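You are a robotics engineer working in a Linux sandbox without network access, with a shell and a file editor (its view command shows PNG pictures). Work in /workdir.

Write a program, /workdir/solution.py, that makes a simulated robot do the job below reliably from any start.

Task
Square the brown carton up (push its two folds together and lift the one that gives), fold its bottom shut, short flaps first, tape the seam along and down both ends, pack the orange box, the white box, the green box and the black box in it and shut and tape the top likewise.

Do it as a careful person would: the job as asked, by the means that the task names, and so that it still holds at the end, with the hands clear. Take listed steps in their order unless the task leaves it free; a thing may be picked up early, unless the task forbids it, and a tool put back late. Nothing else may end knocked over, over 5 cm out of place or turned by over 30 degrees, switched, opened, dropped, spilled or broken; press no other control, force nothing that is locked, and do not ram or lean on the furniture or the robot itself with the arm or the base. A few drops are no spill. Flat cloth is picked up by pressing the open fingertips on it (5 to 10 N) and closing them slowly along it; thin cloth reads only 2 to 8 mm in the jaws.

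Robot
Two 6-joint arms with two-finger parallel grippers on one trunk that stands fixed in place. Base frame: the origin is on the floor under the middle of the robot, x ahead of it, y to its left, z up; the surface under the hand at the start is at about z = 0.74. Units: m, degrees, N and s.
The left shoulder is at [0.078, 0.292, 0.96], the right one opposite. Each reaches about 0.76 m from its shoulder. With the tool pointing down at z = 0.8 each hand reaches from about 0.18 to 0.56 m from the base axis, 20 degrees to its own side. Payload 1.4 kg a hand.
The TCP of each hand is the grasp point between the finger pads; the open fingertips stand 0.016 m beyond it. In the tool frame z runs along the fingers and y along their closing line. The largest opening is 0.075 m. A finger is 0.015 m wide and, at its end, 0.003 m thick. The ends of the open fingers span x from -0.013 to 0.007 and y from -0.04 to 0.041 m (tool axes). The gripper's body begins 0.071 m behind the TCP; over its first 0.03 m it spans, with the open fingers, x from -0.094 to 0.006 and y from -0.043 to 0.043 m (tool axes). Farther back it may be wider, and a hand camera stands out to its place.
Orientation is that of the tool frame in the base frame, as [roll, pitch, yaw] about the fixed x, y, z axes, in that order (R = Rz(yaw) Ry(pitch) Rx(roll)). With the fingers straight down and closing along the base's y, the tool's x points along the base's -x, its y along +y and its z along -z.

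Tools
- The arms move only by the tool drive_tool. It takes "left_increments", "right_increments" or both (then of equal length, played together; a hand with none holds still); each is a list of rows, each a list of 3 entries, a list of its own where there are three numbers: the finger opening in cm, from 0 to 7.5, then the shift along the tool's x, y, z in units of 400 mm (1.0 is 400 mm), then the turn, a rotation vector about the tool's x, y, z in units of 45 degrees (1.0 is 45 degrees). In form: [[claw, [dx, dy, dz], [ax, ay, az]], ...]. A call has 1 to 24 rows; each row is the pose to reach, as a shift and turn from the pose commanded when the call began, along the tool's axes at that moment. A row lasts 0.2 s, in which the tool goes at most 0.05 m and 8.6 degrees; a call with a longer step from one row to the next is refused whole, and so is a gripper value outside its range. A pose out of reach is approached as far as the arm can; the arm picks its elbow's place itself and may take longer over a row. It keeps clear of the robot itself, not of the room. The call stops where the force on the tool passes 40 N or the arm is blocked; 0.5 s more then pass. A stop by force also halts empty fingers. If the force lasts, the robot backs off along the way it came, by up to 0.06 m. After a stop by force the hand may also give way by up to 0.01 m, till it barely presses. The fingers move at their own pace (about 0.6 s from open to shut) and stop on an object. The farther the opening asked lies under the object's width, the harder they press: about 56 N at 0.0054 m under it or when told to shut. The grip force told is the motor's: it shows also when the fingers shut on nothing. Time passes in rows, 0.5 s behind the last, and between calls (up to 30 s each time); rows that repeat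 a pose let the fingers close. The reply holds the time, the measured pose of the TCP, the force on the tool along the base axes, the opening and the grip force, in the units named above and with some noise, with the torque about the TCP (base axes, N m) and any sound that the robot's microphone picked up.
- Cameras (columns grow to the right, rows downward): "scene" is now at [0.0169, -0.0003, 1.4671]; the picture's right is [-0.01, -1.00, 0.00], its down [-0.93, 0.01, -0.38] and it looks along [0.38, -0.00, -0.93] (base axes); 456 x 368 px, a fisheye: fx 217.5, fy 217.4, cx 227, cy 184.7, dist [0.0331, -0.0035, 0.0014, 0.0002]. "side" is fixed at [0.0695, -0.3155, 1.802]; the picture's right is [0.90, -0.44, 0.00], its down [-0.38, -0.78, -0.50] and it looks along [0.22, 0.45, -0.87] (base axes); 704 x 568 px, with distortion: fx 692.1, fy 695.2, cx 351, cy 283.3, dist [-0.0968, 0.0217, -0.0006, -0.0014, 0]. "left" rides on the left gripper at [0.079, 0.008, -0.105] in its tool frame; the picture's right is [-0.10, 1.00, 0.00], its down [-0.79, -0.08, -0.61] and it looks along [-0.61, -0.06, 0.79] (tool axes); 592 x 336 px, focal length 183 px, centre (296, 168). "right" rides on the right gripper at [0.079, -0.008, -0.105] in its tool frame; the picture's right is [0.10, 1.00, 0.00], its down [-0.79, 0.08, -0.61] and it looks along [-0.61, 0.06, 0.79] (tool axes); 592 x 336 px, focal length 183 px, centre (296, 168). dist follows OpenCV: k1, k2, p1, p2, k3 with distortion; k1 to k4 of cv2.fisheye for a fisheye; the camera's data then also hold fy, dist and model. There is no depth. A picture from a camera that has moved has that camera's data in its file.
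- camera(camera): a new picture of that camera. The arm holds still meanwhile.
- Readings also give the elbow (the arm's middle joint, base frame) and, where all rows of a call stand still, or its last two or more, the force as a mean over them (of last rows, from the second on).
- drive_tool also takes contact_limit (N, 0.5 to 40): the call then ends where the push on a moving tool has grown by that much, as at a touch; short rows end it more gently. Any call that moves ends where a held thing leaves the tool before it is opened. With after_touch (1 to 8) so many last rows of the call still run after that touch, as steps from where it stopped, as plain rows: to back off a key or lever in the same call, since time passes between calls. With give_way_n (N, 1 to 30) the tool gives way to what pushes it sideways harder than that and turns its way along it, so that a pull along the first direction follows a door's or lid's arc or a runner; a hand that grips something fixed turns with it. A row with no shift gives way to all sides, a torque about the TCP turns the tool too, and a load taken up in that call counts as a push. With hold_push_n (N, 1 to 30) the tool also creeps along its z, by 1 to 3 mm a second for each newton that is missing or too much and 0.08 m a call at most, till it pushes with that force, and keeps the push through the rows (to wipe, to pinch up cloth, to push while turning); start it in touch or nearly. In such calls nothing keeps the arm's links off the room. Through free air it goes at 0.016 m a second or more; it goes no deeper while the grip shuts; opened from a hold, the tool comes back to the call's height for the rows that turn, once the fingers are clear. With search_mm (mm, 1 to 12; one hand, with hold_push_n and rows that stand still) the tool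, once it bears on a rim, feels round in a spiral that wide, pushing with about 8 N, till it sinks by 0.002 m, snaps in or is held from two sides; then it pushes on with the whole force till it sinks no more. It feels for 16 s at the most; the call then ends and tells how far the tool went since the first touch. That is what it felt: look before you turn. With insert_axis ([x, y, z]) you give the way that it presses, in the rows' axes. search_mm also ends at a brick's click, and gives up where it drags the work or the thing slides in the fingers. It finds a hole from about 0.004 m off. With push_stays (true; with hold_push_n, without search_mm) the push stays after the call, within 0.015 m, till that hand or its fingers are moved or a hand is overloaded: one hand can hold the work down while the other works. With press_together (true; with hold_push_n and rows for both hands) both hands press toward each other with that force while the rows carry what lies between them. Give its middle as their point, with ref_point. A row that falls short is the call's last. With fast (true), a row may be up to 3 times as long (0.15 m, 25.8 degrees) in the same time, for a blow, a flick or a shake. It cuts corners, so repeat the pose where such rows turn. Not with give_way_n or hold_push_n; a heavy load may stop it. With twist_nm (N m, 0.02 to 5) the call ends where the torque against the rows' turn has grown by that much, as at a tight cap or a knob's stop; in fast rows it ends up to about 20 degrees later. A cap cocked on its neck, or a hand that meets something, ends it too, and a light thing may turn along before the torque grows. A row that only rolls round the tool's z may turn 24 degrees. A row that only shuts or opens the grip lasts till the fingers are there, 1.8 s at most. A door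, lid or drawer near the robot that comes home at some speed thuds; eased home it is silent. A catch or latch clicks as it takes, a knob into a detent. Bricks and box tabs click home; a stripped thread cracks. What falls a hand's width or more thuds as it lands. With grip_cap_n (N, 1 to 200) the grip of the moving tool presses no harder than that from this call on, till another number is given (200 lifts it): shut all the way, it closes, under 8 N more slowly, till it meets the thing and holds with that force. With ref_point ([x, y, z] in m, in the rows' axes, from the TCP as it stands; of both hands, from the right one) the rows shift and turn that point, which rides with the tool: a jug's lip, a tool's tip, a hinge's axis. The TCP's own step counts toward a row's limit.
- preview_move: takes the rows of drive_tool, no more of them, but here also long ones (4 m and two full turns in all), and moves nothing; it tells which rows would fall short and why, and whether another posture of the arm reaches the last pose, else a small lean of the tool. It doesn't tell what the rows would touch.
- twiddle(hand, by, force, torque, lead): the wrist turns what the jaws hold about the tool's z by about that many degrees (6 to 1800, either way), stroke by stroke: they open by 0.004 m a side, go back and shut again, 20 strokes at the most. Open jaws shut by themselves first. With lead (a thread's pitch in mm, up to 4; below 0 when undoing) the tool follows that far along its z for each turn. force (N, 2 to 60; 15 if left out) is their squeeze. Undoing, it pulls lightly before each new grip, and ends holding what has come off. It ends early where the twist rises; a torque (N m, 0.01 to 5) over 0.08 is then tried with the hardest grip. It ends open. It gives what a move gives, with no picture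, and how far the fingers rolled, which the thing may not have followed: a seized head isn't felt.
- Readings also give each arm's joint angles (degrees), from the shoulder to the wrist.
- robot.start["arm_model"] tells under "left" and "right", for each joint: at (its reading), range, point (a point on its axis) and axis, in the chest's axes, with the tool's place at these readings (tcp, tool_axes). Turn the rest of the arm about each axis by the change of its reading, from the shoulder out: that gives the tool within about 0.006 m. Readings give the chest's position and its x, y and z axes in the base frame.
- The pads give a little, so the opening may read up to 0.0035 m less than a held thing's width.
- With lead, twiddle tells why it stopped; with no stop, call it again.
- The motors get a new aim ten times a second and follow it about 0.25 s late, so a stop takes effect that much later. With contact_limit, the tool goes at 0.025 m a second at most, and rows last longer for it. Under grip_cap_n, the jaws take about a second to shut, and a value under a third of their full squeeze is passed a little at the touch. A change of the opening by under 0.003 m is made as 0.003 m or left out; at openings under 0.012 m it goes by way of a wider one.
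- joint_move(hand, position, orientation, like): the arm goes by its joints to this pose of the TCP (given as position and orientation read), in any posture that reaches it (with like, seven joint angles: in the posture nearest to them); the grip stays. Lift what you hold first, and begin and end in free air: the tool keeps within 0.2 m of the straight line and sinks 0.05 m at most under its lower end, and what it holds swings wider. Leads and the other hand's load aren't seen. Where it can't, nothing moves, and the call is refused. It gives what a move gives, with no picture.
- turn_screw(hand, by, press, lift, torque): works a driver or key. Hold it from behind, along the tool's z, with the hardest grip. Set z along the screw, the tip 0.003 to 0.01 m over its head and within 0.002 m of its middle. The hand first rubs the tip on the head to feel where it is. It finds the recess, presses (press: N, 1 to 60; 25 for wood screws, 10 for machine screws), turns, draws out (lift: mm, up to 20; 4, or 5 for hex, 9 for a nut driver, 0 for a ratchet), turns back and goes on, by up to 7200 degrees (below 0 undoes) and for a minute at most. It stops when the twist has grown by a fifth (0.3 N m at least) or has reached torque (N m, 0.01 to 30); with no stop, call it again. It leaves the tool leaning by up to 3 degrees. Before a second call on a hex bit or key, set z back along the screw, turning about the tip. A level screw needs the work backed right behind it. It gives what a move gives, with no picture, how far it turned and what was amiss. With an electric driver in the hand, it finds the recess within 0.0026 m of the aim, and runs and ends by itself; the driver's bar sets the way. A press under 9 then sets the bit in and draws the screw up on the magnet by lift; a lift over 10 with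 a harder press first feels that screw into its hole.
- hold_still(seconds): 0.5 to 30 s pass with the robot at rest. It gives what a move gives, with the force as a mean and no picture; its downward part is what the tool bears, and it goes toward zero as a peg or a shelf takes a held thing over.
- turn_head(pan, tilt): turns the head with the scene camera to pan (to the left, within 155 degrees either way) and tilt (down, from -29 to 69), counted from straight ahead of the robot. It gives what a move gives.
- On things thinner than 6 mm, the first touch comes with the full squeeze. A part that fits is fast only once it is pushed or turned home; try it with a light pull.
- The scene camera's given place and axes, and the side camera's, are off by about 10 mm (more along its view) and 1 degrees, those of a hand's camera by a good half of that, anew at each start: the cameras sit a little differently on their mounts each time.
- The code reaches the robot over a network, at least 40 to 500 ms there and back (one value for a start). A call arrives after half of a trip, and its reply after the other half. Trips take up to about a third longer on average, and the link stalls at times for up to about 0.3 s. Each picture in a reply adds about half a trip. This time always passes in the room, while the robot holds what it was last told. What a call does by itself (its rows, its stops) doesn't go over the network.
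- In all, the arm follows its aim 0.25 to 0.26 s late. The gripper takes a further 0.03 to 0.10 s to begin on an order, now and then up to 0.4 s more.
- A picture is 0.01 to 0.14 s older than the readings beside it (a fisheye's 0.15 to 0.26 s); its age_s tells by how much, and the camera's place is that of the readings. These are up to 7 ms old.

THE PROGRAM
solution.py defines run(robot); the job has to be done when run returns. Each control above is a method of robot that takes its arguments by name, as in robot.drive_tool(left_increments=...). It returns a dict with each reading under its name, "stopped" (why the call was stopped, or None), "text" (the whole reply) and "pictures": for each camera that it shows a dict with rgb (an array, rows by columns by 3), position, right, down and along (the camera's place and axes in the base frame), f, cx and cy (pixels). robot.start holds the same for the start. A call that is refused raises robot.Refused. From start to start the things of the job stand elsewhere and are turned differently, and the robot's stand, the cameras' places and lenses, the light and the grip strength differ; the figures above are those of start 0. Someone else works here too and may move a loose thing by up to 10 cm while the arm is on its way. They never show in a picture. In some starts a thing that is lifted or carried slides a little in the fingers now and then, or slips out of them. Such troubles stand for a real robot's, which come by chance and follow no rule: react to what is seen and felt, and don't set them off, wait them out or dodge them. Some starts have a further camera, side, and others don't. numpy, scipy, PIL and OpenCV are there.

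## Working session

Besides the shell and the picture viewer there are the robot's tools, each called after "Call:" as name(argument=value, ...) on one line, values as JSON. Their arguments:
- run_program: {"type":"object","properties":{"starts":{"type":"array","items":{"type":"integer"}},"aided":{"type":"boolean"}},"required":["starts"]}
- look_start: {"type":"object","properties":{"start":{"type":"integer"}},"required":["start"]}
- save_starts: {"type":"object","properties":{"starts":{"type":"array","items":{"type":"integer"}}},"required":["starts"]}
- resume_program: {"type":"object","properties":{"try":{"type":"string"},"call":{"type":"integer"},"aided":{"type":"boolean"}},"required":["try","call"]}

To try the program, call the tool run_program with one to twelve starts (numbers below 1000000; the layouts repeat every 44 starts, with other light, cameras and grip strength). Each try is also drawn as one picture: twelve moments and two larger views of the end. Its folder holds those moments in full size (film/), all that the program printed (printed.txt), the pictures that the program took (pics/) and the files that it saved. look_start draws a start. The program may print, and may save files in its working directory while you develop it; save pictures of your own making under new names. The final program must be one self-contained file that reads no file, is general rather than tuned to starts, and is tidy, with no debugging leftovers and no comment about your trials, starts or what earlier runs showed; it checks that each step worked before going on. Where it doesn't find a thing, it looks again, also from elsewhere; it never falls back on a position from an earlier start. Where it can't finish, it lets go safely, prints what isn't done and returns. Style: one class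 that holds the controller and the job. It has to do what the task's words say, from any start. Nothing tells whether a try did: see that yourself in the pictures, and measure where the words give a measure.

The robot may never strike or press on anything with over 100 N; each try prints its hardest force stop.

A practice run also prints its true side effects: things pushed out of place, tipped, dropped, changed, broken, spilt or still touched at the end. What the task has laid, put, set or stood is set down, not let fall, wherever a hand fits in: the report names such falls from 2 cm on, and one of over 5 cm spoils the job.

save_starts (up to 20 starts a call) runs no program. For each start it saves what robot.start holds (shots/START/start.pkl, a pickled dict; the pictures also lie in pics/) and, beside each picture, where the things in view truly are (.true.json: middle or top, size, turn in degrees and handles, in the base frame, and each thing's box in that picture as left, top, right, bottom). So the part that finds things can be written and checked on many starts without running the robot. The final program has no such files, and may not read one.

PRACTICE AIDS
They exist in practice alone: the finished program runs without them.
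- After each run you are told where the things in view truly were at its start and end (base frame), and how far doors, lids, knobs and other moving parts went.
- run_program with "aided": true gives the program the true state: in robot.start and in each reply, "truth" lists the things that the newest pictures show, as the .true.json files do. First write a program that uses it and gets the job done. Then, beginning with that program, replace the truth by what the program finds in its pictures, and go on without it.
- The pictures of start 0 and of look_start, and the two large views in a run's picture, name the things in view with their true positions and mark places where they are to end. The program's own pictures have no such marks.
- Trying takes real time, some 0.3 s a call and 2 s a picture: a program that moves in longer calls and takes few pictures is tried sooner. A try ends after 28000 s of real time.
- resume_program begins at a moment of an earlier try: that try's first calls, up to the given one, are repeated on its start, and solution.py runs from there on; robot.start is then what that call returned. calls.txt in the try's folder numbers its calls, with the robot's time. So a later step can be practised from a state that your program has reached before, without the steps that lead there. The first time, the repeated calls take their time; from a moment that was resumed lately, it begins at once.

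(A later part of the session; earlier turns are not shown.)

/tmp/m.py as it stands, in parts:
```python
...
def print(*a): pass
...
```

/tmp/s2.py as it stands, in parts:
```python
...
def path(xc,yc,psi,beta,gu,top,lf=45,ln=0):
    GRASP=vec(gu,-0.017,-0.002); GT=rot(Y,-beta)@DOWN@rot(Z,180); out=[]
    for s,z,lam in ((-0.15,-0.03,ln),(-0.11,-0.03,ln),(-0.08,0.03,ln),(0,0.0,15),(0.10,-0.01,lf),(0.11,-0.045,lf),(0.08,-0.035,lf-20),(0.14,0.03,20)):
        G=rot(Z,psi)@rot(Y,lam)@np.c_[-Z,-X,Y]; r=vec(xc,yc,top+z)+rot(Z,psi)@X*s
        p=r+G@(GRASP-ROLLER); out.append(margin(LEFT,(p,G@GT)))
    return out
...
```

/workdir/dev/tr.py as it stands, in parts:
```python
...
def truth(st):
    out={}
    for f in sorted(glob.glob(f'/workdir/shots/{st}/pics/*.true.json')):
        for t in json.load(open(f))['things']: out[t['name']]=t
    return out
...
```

```bash
cd /workdir; cat src/d_makeup.py src/e_tape.py
```

```text
    # ---- Squaring the carton up and standing it on end ----

    def at_fold(self, hand, flat, inset, height, force=(0, 0), lean=25, along=0, roll=0):
        """The aim for shut fingers at their side of the flat carton; the force is given inward and upward."""
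        frame, side = rot(Z, flat[2]), SIDE[hand]
        point = vec(*flat[:2], self.floor[hand] + height) + frame @ (along, side * (HALF_FLAT - inset), 0)
        return self.poke(hand, point, facing(hand, lean, 0, flat[2], roll),
                         frame @ (0, -side * force[0], force[1]), tip_on)

    def sole(self, hand):
        """The height of the lowest corner of the shut fingers."""
        position, axes = self.pose(hand)
        return position[2] - tip_on(0 * Z, axes)[0][2]

    def flank(self, flat, heights, **style):
        """Sets the shut fingers down beside the folds, feels for the table and takes them to some heights over it."""
        def beside(gap, height=None):
            return {hand: self.at_fold(hand, flat, -gap, height or heights[hand], **style) for hand in HANDS}
        self.floor = dict.fromkeys(HANDS, TABLE)
        self.swing(**beside(0.018, 0.1))
        self.settle(**beside(0.018, 0.016), tries=1)
        self.move(**beside(0.018, -0.008), step=0.004, hold=2)
        self.show('touch')
        touched = {hand: self.sole(hand) + 0.001 for hand in HANDS}
        self.floor = dict(touched)
        for gap in (0.018, 0.013, 0.009, 0.006):
            self.move(**beside(gap), hold=1)
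            errors = {hand: touched[hand] + heights[hand] - self.sole(hand) for hand in HANDS}
            self.floor = {hand: self.floor[hand] + 0.7 * errors[hand] for hand in HANDS}
            print('flank', vec(*touched.values()), vec(*errors.values()))

    def shift_flat(self, flat, goal):
        """Slides the flat carton to another (x, y, yaw) between the fingertips."""
        nearest = flat[0] - HALF_FLAT * abs(np.sin(np.radians(flat[2])))
        style = dict(lean=15, along=0.085 if nearest < 0.29 else 0)

        def stage(place, inset, force, height=0.002):
            return {hand: self.at_fold(hand, place, inset, height, (force, 0), **style) for hand in HANDS}
        self.flank(flat, dict.fromkeys(HANDS, 0.002), **style)
        self.follow([stage(flat, 0, 2), stage(flat, 0, 7)], step=0.004, hold=1)
        self.follow([stage(place, 0, 7) for place in np.linspace(flat, goal, 7)[1:]], step=0.012, hold=1)
        self.follow([stage(goal, 0, 0), stage(goal, -0.012, 0, 0.004)], step=0.006)
        self.follow([stage(goal, -0.02, 0, 0.1)])

    def square_up(self, flat, most):
        """Pushes the folds together with up to most newtons and leads the right one up, over and back to square."""
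        def left(force, lean=25):
            return self.at_fold(LEFT, flat, -0.003, 0.002, (force, -0.15 * force), lean)

        def right(angle, force):
            cos, sin = np.cos(np.radians(angle)), np.sin(np.radians(angle))
            out = np.interp(angle, (30, 90, 145), (WIDTH, 0.118, 0.108))
            if angle < 90:
                return self.at_fold(RIGHT, flat, WIDTH * (1 - cos), 0.002 + WIDTH * (sin - 1) + out,
                                    (force, force * WIDTH * sin / (LENGTH + WIDTH * cos)))
            return self.at_fold(RIGHT, flat, WIDTH - 0.002 - out * cos, 0.002 + out * sin, (force * sin, force * cos))

        def lifted(force, height=0.035):
            return self.at_fold(RIGHT, flat, -0.002, height, (force, force * (height - 0.005) / 0.32))

        self.flank(flat, {LEFT: 0.002, RIGHT: 0.005})
        self.move([left(1), left(8)], [lifted(1, 0.005), lifted(8, 0.005)], step=0.006, hold=1)
        self.show('pinch')
        for forces in ((8, 12), (16, 20), (25, most)):
            self.move([left(force) for force in forces], [lifted(force) for force in forces], step=0.008, hold=2)
            self.show(forces)
        arc = ((17, 12, 25), (22, 8, 25), (35, 6, 28), (45, 4, 31), (60, 3, 35))
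        self.follow([{LEFT: left(force, lean), RIGHT: right(angle, force)} for angle, force, lean in arc], step=0.01, hold=1)
        self.show(np.linalg.norm(self.tip(LEFT) - self.tip(RIGHT)))
        self.move([left(3, 40)], [right(angle, 3) for angle in (75, 90, 100, 110)], step=0.01, hold=1)
        self.show(110)
        self.move([self.at_fold(LEFT, flat, -0.05, 0.05, lean=40), self.at_fold(LEFT, flat, -0.09, 0.2)], step=0.03)
        for angle in (120, 128, 133, 137, 141):
            self.move(right=right(angle, 3), step=0.008, hold=2)
            self.show(angle)
            if angle > 130 and np.linalg.norm(self.force(RIGHT)) > 12:
                break
        self.wait(20)
        self.move(right=[self.at_fold(RIGHT, flat, WIDTH - 0.002 - 0.097 * np.cos(angle), 0.002 + 0.097 * np.sin(angle))
                         for angle in np.radians(range(135, 69, -13))], step=0.01)
        self.move(right=self.at_fold(RIGHT, flat, 0.06, 0.2))

    def flap_hold(self, yaw, tilt):
        """The left hand's axes on the far-left long flap of a carton whose seam has some yaw."""
        return facing(LEFT, 20, tilt, yaw + 90, -90)

    def stand_up(self, tube, spot):
        """Lifts the lying tube by its upper bottom flap, so that it hangs bottom up, and stands it on a spot."""
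        x, y, yaw, fold = tube
        frame = rot(Z, yaw)
        wall = vec(x, y, TABLE + 0.006) + frame @ (0, -np.cos(np.radians(fold)) / 2, np.sin(np.radians(fold))) * WIDTH
        grasp = wall + frame @ (0.025 - HINGES[0] - FLAP, 0.01, 0)
        axes = self.flap_hold(yaw - 90, 50)
        before = grasp - 0.03 * axes[:, 2]
        self.swing(left=(before + 0.07 * Z, axes, OPEN))
        self.move([(before, axes), (grasp, axes)], step=0.02, hold=1)
        rise = frame @ (0.01, 0, 0.034)
        self.move([(grasp + rise * share, axes, OPEN * (1 - share)) for share in np.arange(1, 7) / 6], hold=3)
        self.show('grasped')
        print(self.opening(LEFT))
        end = vec(*spot[:2], 0) + rot(Z, spot[2]) @ (0.012, WIDTH / 2 + 0.003, 0)
        start = (grasp + rise) * (1, 1, 0)
        self.move([(start + (end - start) * share + height * Z, self.flap_hold(yaw - 90 + (spot[2] + 90 - yaw) * turn, tilt))
                   for share, turn, height, tilt in ((0, 0, 0.965, 45), (0.15, 0, 1.0, 30), (0.45, 0.2, 1.005, 12),
                                                     (0.85, 0.7, 0.99, -3), (1, 1, 0.975, -8))], step=0.02, hold=1)
        self.show('hanging')
        self.move((end + 0.955 * Z, self.flap_hold(spot[2], -7)), step=0.006)
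        print('lowered', self.lower(LEFT, 0.021))
        self.show('down')
        self.grip(LEFT, 4)
        self.move(self.shifted(LEFT, -0.07 * self.aim[LEFT][1][:, 2]))

    def turn_over(self, carton, spot):
        """Pinches the long walls off centre, lifts till the carton swings round, and rolls it onto its bottom."""
        back, above = 0.045, 0.078
        half, height = LENGTH / 2 + CARD, 2 * HINGES[0] + CARD / 2 + FLAP

        def stage(place, x, z, gap=0, force=0):
            frame = rot(Z, place[2])
            return {hand: self.poke(hand, vec(*place[:2], TABLE) + frame @ (x, side * (WIDTH / 2 + 0.008 + gap), z),
                                    facing(hand, 42, 15, place[2] + 20 * side), frame @ (0, -side * force, 0.06 * force))
                    for hand, side in SIDE.items()}
        start = vec(*carton[0][:2], bearing(carton[1][:, 0]))
        self.swing(**stage(start, -back, 0.2, 0.04))
        self.move(**stage(start, -back, height - above, 0.025))
        self.settle(**stage(start, -back, height - above, 0.008))
        self.follow([stage(start, -back, height - above, force=force) for force in (1, 5)], step=0.004, hold=1)
        self.show('squeezed'); self.look('side')
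        radius = np.hypot(half + back, above)
        for x, z in ((-back + 0.01, 0.12), (-back + 0.02, 0.15), (-back + 0.02, radius + 0.015)):
            self.follow([stage(start, x, z, force=5)], step=0.01, hold=1)
            self.show(z); self.look('side')
        self.follow([stage(spot, -half - 0.015, radius + 0.015, force=5)], step=0.015, hold=2)
        self.show('back'); self.look('side')
        for part in np.split(np.linspace(-5, 90 - bearing((half + back, above)), 9), 3):
            self.follow([stage(spot, radius * np.sin(angle) - half, radius * np.cos(angle) - 0.005, force=5)
                         for angle in np.radians(part)], step=0.008, hold=1)
            self.show(part[-1]); self.look('side')
        self.follow([stage(spot, back, above - 0.003, force=1), stage(spot, back, above, 0.012),
                     stage(spot, back, above + 0.02, 0.04)], step=0.008)
        self.follow([stage(spot, back, 0.22, 0.05)])

    # ---- Flaps ----

    def at_flap(self, hand, carton, wall, angle, axes, force=0, out=0.05, off=0.003, along=0):
        """The aim for a fingertip that presses on the outside of an upper flap, folded in by an angle."""
        centre, frame = carton
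        normal = frame @ rot(Z, 90 * wall) @ -Y
        hinge = centre + normal * ((WIDTH, LENGTH)[wall % 2] + CARD) / 2 + HINGES[wall] * Z
        fold = rot(np.cross(Z, normal), -angle)
        point = hinge + fold @ (out * Z + off * normal) + along * frame[:, wall % 2]
        return self.poke(hand, point, axes, -force * fold @ normal)

    def fold_short_flaps(self, carton):
        """Folds both short flaps in, and far enough down that they stay level."""
        yaw = bearing(carton[1][:, 1])

        def stage(angle, force=0, **where):
            lean = np.interp(angle, (100, 135, 165), (28, 15, 0))
            return {LEFT: self.at_flap(LEFT, carton, 3, angle, facing(LEFT, lean, 15, yaw, -35), force, along=-0.008, **where),
                    RIGHT: self.at_flap(RIGHT, carton, 1, angle, facing(RIGHT, lean - 3, 12, yaw), force, along=-0.02, **where)}
        self.swing(**stage(0, out=0.11, off=0.035))
        self.move(**stage(0, off=0.02))
        self.settle(**stage(0, off=0.009))
        for group in (((0, 0), (15, 1.5), (30, 2.5)), ((45, 2.5), (60, 2.5), (75, 2.5), (90, 2.5)), ((105, 2.5), (120, 2.5), (135, 3)), ((150, 3.5), (165, 4))):
            self.follow([stage(*step) for step in group], step=0.007, hold=1)
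            self.show(group[-1])
        self.wait(10)
        self.follow([stage(angle) for angle in range(150, 59, -15)], step=0.012)
        self.move(**stage(60, out=0.07, off=0.09))

    def crease_long_flaps(self, carton):
        """Folds both long flaps flat and lets them spring back."""
        yaw = bearing(carton[1][:, 0])

        def stage(angle, force=0, out=0.048, off=0.004):
            lean = np.interp(angle, (10, 90), (65, 28))
            return {hand: self.at_flap(hand, carton, wall, angle, facing(hand, lean, 15, yaw + skew), force, out, off)
                    for hand, wall, skew in ((LEFT, 2, 10), (RIGHT, 0, 0))}
        self.swing(**stage(0, out=0.13, off=0.05))
        self.move(**stage(0, off=0.03))
        self.settle(**stage(0, off=0.012))
        for group in (((0, 0), (5, 2), (12, 4), (20, 6)), ((30, 6), (45, 5)), ((60, 5), (75, 5), (92, 6))):
            self.follow([stage(*step) for step in group], step=0.006, hold=1)
            self.show(group[-1])
        self.wait(8)
        self.follow([stage(angle) for angle in (90, 75, 60, 45, 30)], step=0.01)
        self.move(**stage(30, out=0.09, off=0.05))

    # ---- The tape gun ----

    GUN_HOLDS = {LEFT: (vec(-0.05, -0.017, -0.002), rot(Y, -27) @ DOWN), RIGHT: (vec(-0.092, -0.017, 0.002), np.eye(3))}

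    def with_gun(self, hand, point, frame, at=ROLLER):
        """The pose of a hand whose gun has some axes, and one of its points at a place."""
        grasp, axes = self.gun_hold[hand]
        return point + frame @ (grasp - at), frame @ axes

    def in_tool(self, hand, point):
        """A point of the gun in the frame of the hand that holds it."""
        grasp, axes = self.gun_hold[hand]
        return (point - grasp) @ axes

    def gun_pose(self, hand):
        position, axes = self.pose(hand)
        return placed(self.in_tool(hand, 0 * Z), position, axes), axes @ self.gun_hold[hand][1].T

    def bear_gun(self, hand):
        self.burden = {other: (GUN_WEIGHT * Z, self.in_tool(hand, GUN_MIDDLE)) if other == hand else None
                       for other in HANDS}

    def take_gun(self, place):
        """Picks the gun up from its (x, y, yaw) with the left hand."""
        self.gun_hold = dict(self.GUN_HOLDS)
        position, axes = self.with_gun(LEFT, vec(*place[:2], TABLE + 0.029), rot(Z, place[2]), 0 * Z)
        self.swing(left=(position - 0.05 * axes[:, 2] + 0.1 * Z, axes, 6))
        self.move((position - 0.05 * axes[:, 2], axes))
        self.settle((position, axes))
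        self.grip(LEFT, 0)
        print('gun width', self.opening(LEFT))
        self.bear_gun(LEFT)
        self.move([(position + height * Z, axes) for height in (0.01, 0.05, 0.2)], step=0.025)

    def put_gun_back(self, place):
        """Lays the gun down at its (x, y, yaw)."""
        position, axes = self.with_gun(LEFT, vec(*place[:2], TABLE + 0.029), rot(Z, place[2]), 0 * Z)
        self.swing(left=(position + 0.16 * Z, axes))
        self.move((position + 0.04 * Z, axes))
        self.settle((position + 0.018 * Z, axes), tries=2)
        self.move((position - 0.003 * Z, axes), step=0.004, hold=1)
        self.gun_show(LEFT); self.show()
        self.bear_gun(None)
        self.move((position, axes), hold=2)
        self.gun_show(LEFT); self.show()
        self.grip(LEFT, 6)
        self.move([(position - 0.05 * axes[:, 2], axes), (position - 0.05 * axes[:, 2] + 0.1 * Z, axes)])

    def hand_over(self, giver, taker):
        """Passes the gun from one hand to the other in the air, by its handle."""
        self.gun_hold[taker] = self.GUN_HOLDS[taker]
        point, frame = vec(0.38, 0.03, 1.15), rot(Z, -12) @ rot(Y, 40) @ np.c_[X, -Z, Y]
        poses = {hand: self.with_gun(hand, point, frame, vec(-0.07, -0.017, 0)) for hand in HANDS}
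        back = {hand: (position - 0.075 * axes[:, 2], axes, OPEN) for hand, (position, axes) in poses.items()}
        self.swing(**{giver: poses[giver], taker: (back[taker][0] - 0.04 * back[taker][1][:, 2], *back[taker][1:])})
        self.settle(**{giver: poses[giver], taker: back[taker]}, tries=2)
        self.look('side'); self.look('scene'); self.look(taker)
        self.settle(**{taker: self.with_gun(taker, *self.gun_pose(giver), 0 * Z)})
        self.grip(taker, 0)
        print('gun width', self.opening(taker)); self.gun_show(giver); self.gun_show(taker); self.look('side')
        self.bear_gun(taker)
        self.move(**{giver: (*poses[giver], 0), taker: poses[taker]}, hold=1)
        self.grip(giver, OPEN)
        self.move(**{giver: back[giver]})
        self.move(**{giver: self.shifted(giver, 0.08 * SIDE[giver] * Y)})

    def at_seam(self, carton, point, lean, force=0 * Z):
        """The right hand's aim for the roller at a point of the carton's frame, with the gun leaning ahead."""
        centre, frame = carton
        pose = self.with_gun(RIGHT, centre + frame @ point, frame @ rot(Y, lean) @ np.c_[-Z, -X, Y])
        return self.pushing(RIGHT, pose, frame @ force, self.in_tool(RIGHT, ROLLER))

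    def roller(self, carton):
        """Where the roller is in the carton's frame."""
        return (placed(ROLLER, *self.gun_pose(RIGHT)) - carton[0]) @ carton[1]

    def on_lid(self, carton, x, y, height, force=0, lean=41):
        """The aim for the left hand's shut fingers, their sloping backs lying across the seam and pressing down."""
        centre, frame = carton
        point = centre + frame @ (x, y, HINGES[0] + CARD / 2 + height)
        axes = facing(LEFT, lean, 6, bearing(frame[:, 0]), 90)
        return (*self.pushing(LEFT, tip_on(point, axes), -force * Z), 0)

    def hold_flaps(self, carton):
        """Presses both long flaps down on the far half of the seam."""
        self.swing(left=self.on_lid(carton, 0.055, -0.024, 0.1))
        self.settle(self.on_lid(carton, 0.055, -0.024, 0.05), tries=2)
        self.move([self.on_lid(carton, 0.055, y, height, force) for y, height, force in
                   ((-0.024, 0.036, 2), (-0.022, 0.02, 7), (-0.019, 0.008, 10), (-0.018, 0, 12))], step=0.008, hold=1)

    def brace(self, carton):
        """Takes the left hand off the seam and presses on the carton beside it."""
        self.move([self.on_lid(carton, 0.055, -0.018, 0), self.on_lid(carton, 0.055, -0.01, 0.03),
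                   self.on_lid(carton, 0.03, 0.045, 0.03, lean=43)], step=0.015)
        self.settle(self.on_lid(carton, 0.01, 0.045, 0.012, lean=43), tries=2)
        self.move([self.on_lid(carton, 0.01, 0.045, 0, force, 43) for force in (0, 12)], step=0.006, hold=1)

    def draw(self, carton, x, z, ahead=0, down=0):
        """Aims the roller at a point of the seam's plane with some force; tells the (x, z) that it has got to."""
        self.steer -= 0.6 * self.roller(carton)[1]
        lean = np.interp(x, (-0.04, 0.08), (15, 42))
        self.move(right=self.at_seam(carton, vec(x, self.steer, z), lean, vec(ahead, 0, -down)), step=0.008, hold=1)
        x, y, z = self.roller(carton)
        print('#%d' % self.robot.n, vec(x, y, z), round(self.steer, 4), (self.force(RIGHT) @ carton[1]).round(1))
        if abs(y) > 0.025:
            raise Failure('the roller left the seam')
        return x, z

    def start_tape(self, carton):
        """Sticks the tape on the near end and draws it up, round the edge and a third of the way along."""
        end, top = ROLLER_WAY
        self.move(right=[self.at_seam(carton, point, 15) for point in (vec(-0.15, -0.05, 0.06), vec(-0.135, 0, -0.015))])
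        self.settle(right=self.at_seam(carton, vec(-end - 0.012, 0, 0), 15))
        self.steer = 0
        self.draw(carton, -end, 0, 2)
        for height in np.arange(0, 0.04, 0.009):
            self.draw(carton, -end, height, 5)
        for height in np.arange(0.04, top + 0.02, 0.004):
            x, z = self.draw(carton, -end, height, 3.3 + 100 * max(height - top, 0))
            if x > 0.016 - end:
                break
        else:
            raise Failure('the roller is caught at the near end')
        for x in (x - 0.004, *np.arange(x + 0.01, -0.025, 0.015)):
            self.draw(carton, x, top, down=7)

    def finish_tape(self, carton):
        """Draws the tape on to the far edge and down that end."""
        end, top = ROLLER_WAY
        for x in np.linspace(self.roller(carton)[0], 0.085, 7)[1:]:
            self.draw(carton, x, top, down=7)
        for x in np.arange(0.09, end + 0.02, 0.005):
            x, z = self.draw(carton, x, top, down=6)
            if z < top - 0.014:
                break
        else:
            raise Failure('the roller is caught at the far end')
        self.draw(carton, end, z, -2.5, 0.5)
        for height in np.linspace(z, 0, 4):
            self.draw(carton, end, height, -5, 0.5)
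```

```bash
cd /workdir; cat src/f_boxes.py src/z_end.py; cat /tmp/m.py; cat dev/wrap.py dev/mock.py dev/mk2.sh dev/off.py
```

```text
    # ---- The boxes. A box's place is its (x, y, yaw, underside). ----

    def obstacles(self, without=None):
        things = [(place, BOX) for colour, place in self.boxes.items() if colour != without]
        return things + [((*self.gun_place, TABLE), GUN)] + [((*self.flat, TABLE), FLAT)] * (self.flat is not None)

    def at_box(self, box, tilt, lean=0, back=0, height=0.014):
        """The pose of a hand that holds a box across, with its fingertips some way back from the box's middle."""
        frame = rot(Z, box[2])
        return tip_at(vec(*box[:2], box[3] + height) - back * frame[:, 0], frame @ rot(Y, -tilt) @ rot(X, lean) @ DOWN)

    def plan_grasp(self, colour, hands):
        """The best (cost, hand, box, tilt, lean, back, height) for picking a box up, or None if no hand can."""
        plans, obstacles = [], self.obstacles(colour)
        for hand, end, lean, tilt, back in itertools.product(hands, (0, 180), (0, -8, 8), range(0, 53, 4), (0, 0.01, 0.02)):
            box = self.boxes[colour] + (0, 0, end, 0)
            hold = tilt, lean, back - 0.0002 * tilt, 0.014 + 0.001 * max(tilt - 44, 0)
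            pose = self.at_box(box, *hold)
            margin = min(self.margin(hand, (pose[0] + rise * Z, pose[1])) for rise in (0, 0.05))
            if margin > 1 and (gap := clearance(pose, 0.066, obstacles)) > 0.002:
                cost = (tilt / 50 + abs(lean) / 6 + 60 * back + (hand == LEFT) + max(1 - margin / 8, 0) * 3
                        + max(0.008 - gap, 0) * 400)
                plans.append((cost, hand, box, *hold))
        return min(plans, key=lambda plan: plan[0], default=None)

    def plan_turn(self, colour):
        """The best (cost, hand, poses) for drawing a box's near end round till it points at a hand, or None."""
        x, y, yaw, base = self.boxes[colour]
        plans, obstacles = [], self.obstacles(colour)
        for hand in HANDS:
            heading = bearing(vec(x, y) - arm_base(hand)[:2])
            for askew in wrap(yaw - heading, 180) + vec(0, -180, 180):
                if not 12 < abs(askew) < 115:
                    continue
                frame, side = rot(Z, heading + askew), np.sign(askew)
                pivot = vec(x, y, base + BOX[2] - 0.01) + 0.021 * frame[:, 0]
                for tilt, roll in itertools.product(range(10, 58, 4), (0, 90 * side * SIDE[hand])):
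                    axes = facing(hand, 0, tilt, heading, roll)
                    overhang = 0.01 * np.tan(np.radians(tilt + (14 if roll else 0)))

                    def finger(turn, gap):
                        out = BOX[1] / 2 + 0.006 + gap + overhang * abs(np.sin(np.radians(askew - turn)))
                        return (*tip_on(pivot + rot(Z, -turn) @ frame @ (-0.047, -side * out, 0), axes), 0)
                    poses = [finger(0, 0.006)] + [finger(turn, 0) for turn in np.linspace(0, askew - 5 * side, 8)]
                    margin = min(self.margin(hand, (poses[0][0] + rise * Z, axes)) for rise in (0, 0.04))
                    margin = min(margin, *(self.margin(hand, pose) for pose in poses))
                    if margin > 0 and (gap := min(clearance(pose, 0, obstacles) for pose in poses)) > 0:
                        reach = np.hypot(x - arm_base(hand)[0], y - arm_base(hand)[1])
                        cost = tilt / 30 + abs(askew) / 60 + 20 * reach + max(1 - margin / 8, 0) * 2 + max(0.008 - gap, 0) * 400
                        plans.append((cost, hand, poses))
        return min(plans, key=lambda plan: plan[0], default=None)

    def hover(self, hand, pose, height, claw):
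        """Swings a hand to above a pose, by way of a higher place from which nothing on the table is in the way."""
        high = self.reaching(hand, lambda axes: (pose[0] + 0.13 * Z - 0.04 * pose[1][:, 2] * (1, 1, 0), axes), pose[1])
        self.swing(**{hand: (*high, claw)})
        self.settle(**{hand: (pose[0] + height * Z, pose[1])}, tolerance=0.003, tries=1)

    def withdraw(self, hand):
        position, axes = self.aim[hand]
        self.move(**{hand: [(position + 0.05 * Z, axes), self.reaching(
            hand, lambda new: (position + 0.13 * Z - 0.04 * axes[:, 2] * (1, 1, 0), new), axes)]}, step=0.03)

    def turn_box(self, hand, poses):
        self.hover(hand, poses[0], 0.04, 0)
        self.settle(**{hand: (poses[0][0] + 0.016 * Z, poses[0][1])}, tries=2)
        self.look(hand)
        self.move(**{hand: poses}, step=0.006, hold=1)
        self.withdraw(hand)

    def holds_box(self, hand):
        return abs(self.opening(hand) - BOX[1] + 0.001) < 0.006

    def pick_box(self, colour, hand, box, *hold):
        """Picks a box up, after a last look at it from close by; tells if the hand holds it."""
        self.hover(hand, self.at_box(box, *hold), 0.05, 6.6)
        seen = self.find_box(colour, [self.look(hand)], box)
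        if seen is None or np.linalg.norm(seen[:2] - box[:2]) > 0.015 or abs(wrap(seen[2] - box[2], 180)) > 12:
            return False
        seen[2] = box[2] + wrap(seen[2] - box[2], 180)
        position, axes = self.at_box(seen, *hold)
        self.settle(**{hand: (position + 0.026 * Z, axes)}, tolerance=0.002, tries=2)
        self.move(**{hand: (position, axes)}, step=0.01, hold=1)
        self.settle(**{hand: (position, axes)}, tolerance=0.002, tries=1)
        self.grip(hand, 0)
        print('  pick', colour, hand, np.round(hold, 3), self.opening(hand))
        if not self.holds_box(hand):
            self.grip(hand, OPEN)
        self.withdraw(hand)
        return self.holds_box(hand)

    def set_box_down(self, colour, hand, places, tilt, lean, back, height):
        """Sets the held box down at the best of some places."""
        def merit(place):
            pose = self.at_box(place, tilt, 0, back, height)
            return min(self.margin(hand, pose) / 20, clearance(pose, 0.062, self.obstacles(colour)) / 0.01)
        place = max(places, key=merit)
        position, axes = self.at_box(place, tilt, 0, back, height)
        self.hover(hand, (position, axes), 0.05, 0)
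        self.settle(**{hand: (position + 0.012 * Z, axes)}, tolerance=0.002, tries=2)
        self.move(**{hand: (position - 0.001 * Z, axes)}, step=0.005, hold=1)
        self.grip(hand, 6.2, 3)
        self.withdraw(hand)
        self.boxes[colour] = place

    def line_boxes_up(self, row):
        """Clears the boxes off the mat into a row on the right; the left hand passes its boxes over the flat carton."""
        waiting = list(BOXES)
        for _ in range(24):
            if not waiting:
                return
            self.find_boxes(waiting)
            plans = {colour: self.plan_grasp(colour, (RIGHT,) if self.boxes[colour][3] > TABLE else HANDS) for colour in waiting}
            if any(plans.values()):
                colour = min((colour for colour in waiting if plans[colour]),
                             key=lambda colour: (self.boxes[colour][3] == TABLE, plans[colour][0]))
                _, hand, box, *hold = plans[colour]
                if self.pick_box(colour, hand, box, *hold):
                    if hand == RIGHT:
                        self.set_box_down(colour, hand, [vec(*row[len(waiting) - 1], 0, TABLE)], *hold)
                        waiting.remove(colour)
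                    else:
                        offset = np.clip((vec(0.36, -0.02, 0) - self.flat * (1, 1, 0)) @ rot(Z, self.flat[2]), -FLAT / 2 + 0.055, FLAT / 2 - 0.055)
                        spot = self.flat[:2] + (rot(Z, self.flat[2]) @ offset)[:2]
                        self.set_box_down(colour, hand, [vec(*spot, yaw, TABLE + FLAT[2]) for yaw in range(-40, 31, 10)], *hold)
            else:
                turns = [plan for plan in map(self.plan_turn, waiting) if plan]
                if not turns:
                    raise Failure(f'the {waiting[0]} box is out of reach')
                _, hand, poses = min(turns, key=lambda plan: plan[0])
                print('  turn', hand)
                self.turn_box(hand, poses)
            self.park(hand)
        raise Failure('the boxes could not be lined up')


def run(robot):
    CartonPacker(robot).run()
exec(open('/workdir/dev/mock.py').read())
import time,builtins
def print(*a): pass
for st in range(44):
    b=mocked(st); T=truth(st); g=T['red tape gun']; b.gun_place=vec(*g['centre'][:2],g['yaw']); b.flat=flat_true(T)
    b.boxes={c:vec(*T[c+' box']['centre'][:2],T[c+' box']['yaw'],TABLE) for c in BOXES}; b.find_boxes=lambda w:None; b.find_box=lambda c,v,box:box.copy(); b.holds_box=lambda h:True
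    log=[]; tb=b.turn_box
    def turn(hand,poses):
        tb(hand,poses); tip=placed(TIP,*poses[1][:2]); c=min(BOXES,key=lambda c:np.linalg.norm(b.boxes[c][:2]-tip[:2])); x,y,yaw,_=b.boxes[c]
        h=bearing(vec(x,y)-arm_base(hand)[:2]); a=wrap(yaw-h,180); log.append('T%s%.0f'%(hand[0],a)); n=h+np.sign(a)*8
        b.boxes[c]=vec(*(vec(x,y,0)+0.021*(rot(Z,h+a)-rot(Z,n))@X)[:2],n,TABLE)
    b.turn_box=turn; b.low.clear(); t0=time.time()
    try: b.line_boxes_up([(0.35,g['centre'][1]-0.65-0.08*i) for i in range(4)]); r=''
    except Failure as e: r=str(e)
    m=min(b.low,key=lambda x:x[0])
    if r or log or m[0]<3: builtins.print(st,*log,r,(float(m[0]),m[1],m[2]) if m[0]<3 else '')
builtins.print(time.time()-t0)
# ---- dev wrapper ----
import builtins,pickle,base64,json,time,traceback
np.set_printoptions(precision=4,suppress=True,linewidth=220)
_LOG=open('log.txt','w')
def print(*a): builtins.print(*a,file=_LOG,flush=True)
RESUME=pickle.loads(base64.b64decode(RESUME_B64)) if RESUME_B64 else None
V=vec
class Proxy:
    def __init__(p,robot):
        p.robot=robot; p.n=RESUME['n'] if RESUME else 0; p.f=open('states.pkl','wb'); p.Refused=robot.Refused; p.start=robot.start
        p.truth={}; p.note(robot.start); p.owner=None; p.j=open('calls.jsonl','w')
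        if 'left_position' not in p.start: p.start=robot.hold_still(seconds=0.5); p.n+=1; p.note(p.start)
    def note(p,r):
        if r.get('truth'): p.truth={t['name']:t for t in r['truth']}
    def dump(p,step=None):
        pickle.dump({'n':p.n,'step':step,'vars':{k:v for k,v in vars(p.owner).items() if k not in('robot','reading','views')}},p.f); p.f.flush()
    def __getattr__(p,name):
        def call(**kw):
            p.n+=1
            r=getattr(p.robot,name)(**kw); p.note(r)
            p.j.write(json.dumps({'n':p.n,'name':name,'r':{k:v for k,v in r.items() if k not in('pictures','text')}},default=str)+'\n'); p.j.flush()
            if r.get('stopped'): print('#%d STOPPED'%p.n,r['stopped'][:150])
            for k in r:
                if 'out of reach' in k or k=='heard': print('#%d'%p.n,k,str(r[k])[:150])
            return r
        return call
class Dev(CartonPacker):
    def __init__(s,robot):
        super().__init__(Proxy(robot)); s.robot.owner=s; s.views=[]
        if RESUME: vars(s).update(RESUME['vars'])
    def T(s,name): return s.robot.truth.get(name)
    def mark(s,name):
        s.robot.dump(name); print('== MARK',name,'call',s.robot.n,'t=%.0f'%s.reading['clock'])
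    def play(s,rows,**kw):
        for h in rows:
            bad=min(min(*(q-RANGES[:,0]),*(RANGES[:,1]-q)) for q,c in rows[h])
            if bad<0: print('!! joint limit',h,round(bad,1),[q.round() for q,c in rows[h] if min(*(q-RANGES[:,0]),*(RANGES[:,1]-q))==bad][0])
        try: super().play(rows,**kw)
        finally: s.robot.dump()
    def look(s,c):
        if c=='side':
            try: s.robot.camera(camera=c); s.robot.dump()
            except s.robot.Refused: pass
            return
        v=super().look(c); s.robot.dump()
        s.views.append(dict(v,rgb=v['rgb'].astype(np.uint8),n=s.robot.n,truth=dict(s.robot.truth))); return v
    def gun_show(s,h):
        g=s.T('red tape gun'); p,G=s.gun_pose(h)
        if g: print('   gun',h,p.round(4),'true-model (gun axes, mm)',((V(*g['centre'])-p)@G*1000).round(1),'handle',((V(*g['handles'][0])-p)@G*1000).round(1) if 'handles' in g else '')
    def truly(s):
        w={n:s.T('brown carton '+n) for n in ('front wall','back wall','left wall','right wall')}; w['front wall']=w['front wall'] or s.T('brown carton')
        c=[(V(*w[a]['centre'])+w[b]['centre'])/2 for a,b in (('front wall','back wall'),('left wall','right wall')) if w[a] and w[b]]
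        c0=s.T('brown carton') or {}; ax=(s.T('brown carton back bottom flap') or s.T('brown carton front top flap') or {}).get('axis',[1,0,0])
        return (np.mean(c,0) if c else None), round(wrap(bearing(ax),180),1), (w['left wall'] or w['right wall'] or {}).get('now')
    def show(s,t='',hands=HANDS):
        c=s.T('brown carton') or {}
        print('#%d'%s.robot.n,t,*[f"{h[0]}{s.tip(h).round(3)} F{s.force(h).round(1)}" for h in hands],' '.join(sorted(f"{x['name'][13:].replace(' flap','').replace(' bottom','B').replace(' top','T')}={x['now']:.0f}" for x in s.robot.truth.values() if 'now' in x and abs(x['now'])>2 and 'left wall' not in x['name'] and 'back wall' not in x['name'])),c.get('centre',''),c.get('yaw',''),c.get('tilt',''))
def run(robot):
    b=Dev(robot)
    try: main(b)
    except BaseException: print(traceback.format_exc())
    finally:
        b.robot.dump('end'); pickle.dump(b.views,open('views.pkl','wb'))
exec(open('/workdir/dev/off.py').read())
def mocked(st=26):
    b=CartonPacker(Fake(st)); b.low=[]
    def play(rows,**k):
        for h in rows:
            m=min(min(*(q-RANGES[:,0]),*(RANGES[:,1]-q),inverse(h,*forward(h,q))[1]) for q,c in rows[h]); b.low.append((round(m,1),h,rows[h][-1][0].round()))
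            p,R=forward(h,rows[h][-1][0]); b.command[h]=(p,R)
            b.reading=dict(b.reading); b.reading[h+'_position']=p; b.reading[h+'_orientation']=Rotation.from_matrix(R).as_euler('xyz',degrees=True)
    b.play=play; b.show=b.gun_show=b.look=b.wait=lambda *a:None; b.park(*HANDS)
    def rep(t): print(t,[min((x for x in b.low if x[1]==h),key=lambda x:x[0],default=None) for h in HANDS]); b.low.clear()
    b.rep=rep; return b
#!/bin/bash
# usage: mk2.sh [run call|mark] < body (defines main(b))
cd /workdir
python3 - "$@" > /tmp/res.py <<'P'
import sys,pickle,base64,glob
b=''
if len(sys.argv)>2:
    d=glob.glob(f'/workdir/runs/{int(sys.argv[1]):03d}_*')[0]; f=open(d+'/states.pkl','rb'); got=None
    try:
        while True:
            x=pickle.load(f)
            if str(x['n'])==sys.argv[2] or x['step']==sys.argv[2]: got=x
    except EOFError: pass
    assert got; b=base64.b64encode(pickle.dumps(got)).decode(); print('resume',d.split('/')[-1],'call',got['n'],file=sys.stderr)
print('RESUME_B64=%r'%b)
P
cat /tmp/res.py src/[a-y]_*.py dev/wrap.py - > solution.py
python3 -m py_compile solution.py
# offline: exec the sources
import glob,pickle,sys,json
sys.path.insert(0,'/workdir/dev')
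exec(''.join(open(f).read() for f in sorted(glob.glob('/workdir/src/[a-y]_*.py'))))
np.set_printoptions(precision=4,suppress=True,linewidth=220)
from tr import truth,flat_true
def save(p,im): cv2.imwrite(p,np.ascontiguousarray(np.clip(im,0,255).astype(np.uint8)[:,:,::-1]))
class Fake:
    def __init__(s,st): s.start=pickle.load(open(f'/workdir/shots/{st}/start.pkl','rb'))
    def camera(s,camera): return s.start
def rundir(n): return glob.glob('/workdir/runs/'+('%03d_start%d'%n if isinstance(n,tuple) else f'{int(n):03d}_*'))[0]
def views(n):
    vs=pickle.load(open(rundir(n)+'/views.pkl','rb'))
    for v in vs: v['rgb']=v['rgb'].astype(np.float32)
    return vs
def state(n,call=None):
    f=open(rundir(n)+'/states.pkl','rb'); got=None
    try:
        while True:
            x=pickle.load(f)
            if call is None or x['n']==call or x['step']==call: got=x
    except EOFError: pass
    b=CartonPacker(Fake(int(rundir(n).split('start')[1])%44)); vars(b).update(got['vars']); return b
def draw(view,solids,k=2,colour=None,reach=3):
    im=view['rgb'].copy(); im[view['clear']==0]=im[view['clear']==0]*0.6+(60,0,60)
    im=cv2.resize(im,None,fx=k,fy=k,interpolation=cv2.INTER_CUBIC)
    if solids:
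        w,n=outline(view,solids); px=project(view,w@np.concatenate(solids))
        off=find_edges(view,px,n,colour,reach) if colour and len(px) else np.zeros(len(px))
        for p,o in zip(px,off):
            cv2.circle(im,tuple(np.rint(((p+0.5)*k-0.5)*8).astype(int)),8,(255,255,0) if abs(o)<1.2 else (255,0,0),-1,shift=3)
    return im
def tile(ims,c):
    h=max(i.shape[0] for i in ims); w=max(i.shape[1] for i in ims); r=-(-len(ims)//c); W=np.zeros((r*h,c*w,3),np.float32)
    for k,i in enumerate(ims): W[k//c*h:k//c*h+i.shape[0],k%c*w:k%c*w+i.shape[1]]=i
    return W
def remask(b,v):
    if v['camera'] in HANDS:
        h=v['camera']; sol=[block((0.1, y, 0.86), (0.16, y + 0.1, 0.9)) for y in np.arange(-0.4, 0.35, 0.1)]+[placed(s,*forward(h,v['joints'])) for s in hand_solids(0.075)[:3]]
    else: sol=[block((0.1, y, 0.86), (0.16, y + 0.1, 0.9)) for y in np.arange(-0.4, 0.35, 0.1)]
    v['clear']=v['clear']&(255-cv2.dilate(shadow(v,sol),np.ones((9,9),np.uint8)))
```

```bash
cd /workdir; cat dev/tr.py; cat dev/lay.py; ls runs | tail -5; ls shots/0
```

```text
import json,glob,numpy as np
def truth(st):
    out={}
    for f in sorted(glob.glob(f'/workdir/shots/{st}/pics/*.true.json')):
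        for t in json.load(open(f))['things']: out[t['name']]=t
    return out
def flat_true(T):
    """centre xy and yaw of the flat carton"""
    if isinstance(T,list): T={t['name']:t for t in T}
    off={'back wall':-0.065,'front wall':0.065,'left wall':0.095,'right wall':-0.095}; out=[]
    for n,o in off.items():
        t=T.get('brown carton '+n)
        if t:
            a=np.array(t['axis']); a=a*np.sign(a[0]); yaw=np.arctan2(a[1],a[0])
            out.append(np.r_[np.array(t['centre'][:2])-o*np.array([-np.sin(yaw),np.cos(yaw)]),np.degrees(yaw)])
    return np.mean(out,0) if out else None
import sys; sys.path.insert(0,'/workdir/dev')
from kin import *; from cam import *
import glob
def truth(st):
    T={}
    for f in sorted(glob.glob(f'/workdir/shots/{st}/pics/*.true.json')):
        t=json.load(open(f)); t=t if isinstance(t,list) else t.get('things',t)
        for x in t: T[x['name']]=x
    return T
if __name__=='__main__':
    ims=[]
    for st in range(int(sys.argv[1]),int(sys.argv[2])):
        c=load(glob.glob(f'/workdir/shots/{st}/pics/*side.png')[0])
        ru,rv=(-0.6,0.56),(-0.84,-0.1)
        im=rectify(c,[0,0,0.745],[0,-1,0],[-1,0,0],ru,rv,0.003)
        P=lambda x,y:(int((-y-ru[0])/0.003),int((-x-rv[0])/0.003))
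        cv2.rectangle(im,P(0.22,0.2),P(0.48,-0.2),(255,255,0),1)
        for y in (0.3,-0.3): cv2.circle(im,P(0.06,y),int(0.48/0.003),(255,0,255),1)
        cv2.putText(im,str(st),(3,14),0,0.5,(255,0,0),2)
        ims.append(im)
    while len(ims)%4: ims.append(ims[0]*0)
    save('/workdir/v/a.png',np.vstack([np.hstack(ims[i:i+4]) for i in range(0,len(ims),4)]))
049_start26
050_start26
051_start26
052_start26
900_start26
pics
start.pkl
```

```bash
cd /workdir; python3 - <<'E'
import sys; sys.path.insert(0,'dev')
from tr import *
for st in range(44):
    T=truth(st)
    if 'red tape gun' not in T: print(st,[k for k in T if 'carton' not in k])
E
```

```text
0 ['orange box', 'white box', 'green box', 'black box', 'blue case']
20 ['orange box', 'white box', 'green box', 'black box', 'blue case']
38 ['orange box', 'white box', 'green box', 'black box']
41 ['orange box', 'white box', 'green box', 'black box']
```

```bash
cd /workdir; sed -i "s/g=T\['red tape gun'\];/g=T.get('red tape gun',{'centre':[0.4,0.35,0],'yaw':5});/" /tmp/m.py; cp /tmp/m.py dev/mbox.py; time python3 dev/mbox.py
```

```text
3 Tl-80 Tr-20 Tl42 Tr-42 Tl42 Tr-42 Tl42 Tr-42 Tl42 Tr-42 Tl42 Tr-42 Tl42 Tr-42 Tl42 Tr-42 Tl42 Tr-42 Tl42 the boxes could not be lined up (0.1, 'left', array([24., 72., 62., -7., 88., 89.]))
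5 Tl-71 Tr86  
6 Tl75 Tl-66  
8 the black box is out of reach 
9  (1.7, 'right', array([  6.,  79.,  23.,  49.,  44., -58.]))
14 Tl-73 Tl86  
15 Tl-55  (1.6, 'right', array([ 24.,  79.,  23.,  50., 136.,  60.]))
18 Tl-80  
19 Tr-84 Tr-51 Tl-66  
20 Tr-82 Tl-88  
22 the white box is out of reach 
26 Tr-86  (2.8, 'left', array([  5.,  76.,  26.,  68.,  42., -83.]))
27 Tl-84 Tl-84  
28 Tr-84  
29 Tr81 Tl15 the black box is out of reach 
30 Tl-69  
34 Tl83 Tl-41  Traceback (most recent call last):
  File "/workdir/dev/mbox.py", line 13, in <module>
    try: b.line_boxes_up([(0.35,g['centre'][1]-0.65-0.08*i) for i in range(4)]); r=''
         ~~~~~~~~~~~~~~~^^^^^^^^^^^^^^^^^^^^^^^^^^^^^^^^^^^^^^^^^^^^^^^^^^^^^^^
  File "<string>", line 1113, in line_boxes_up
  File "<string>", line 1014, in plan_grasp
  File "<string>", line 1005, in obstacles
TypeError: Value after * must be an iterable, not NoneType

real	1m25.816s
user	1m24.777s
sys	0m0.230s
```

```bash
cd /workdir; python3 dev/lay.py 0 16
```

```text
(no output)
```

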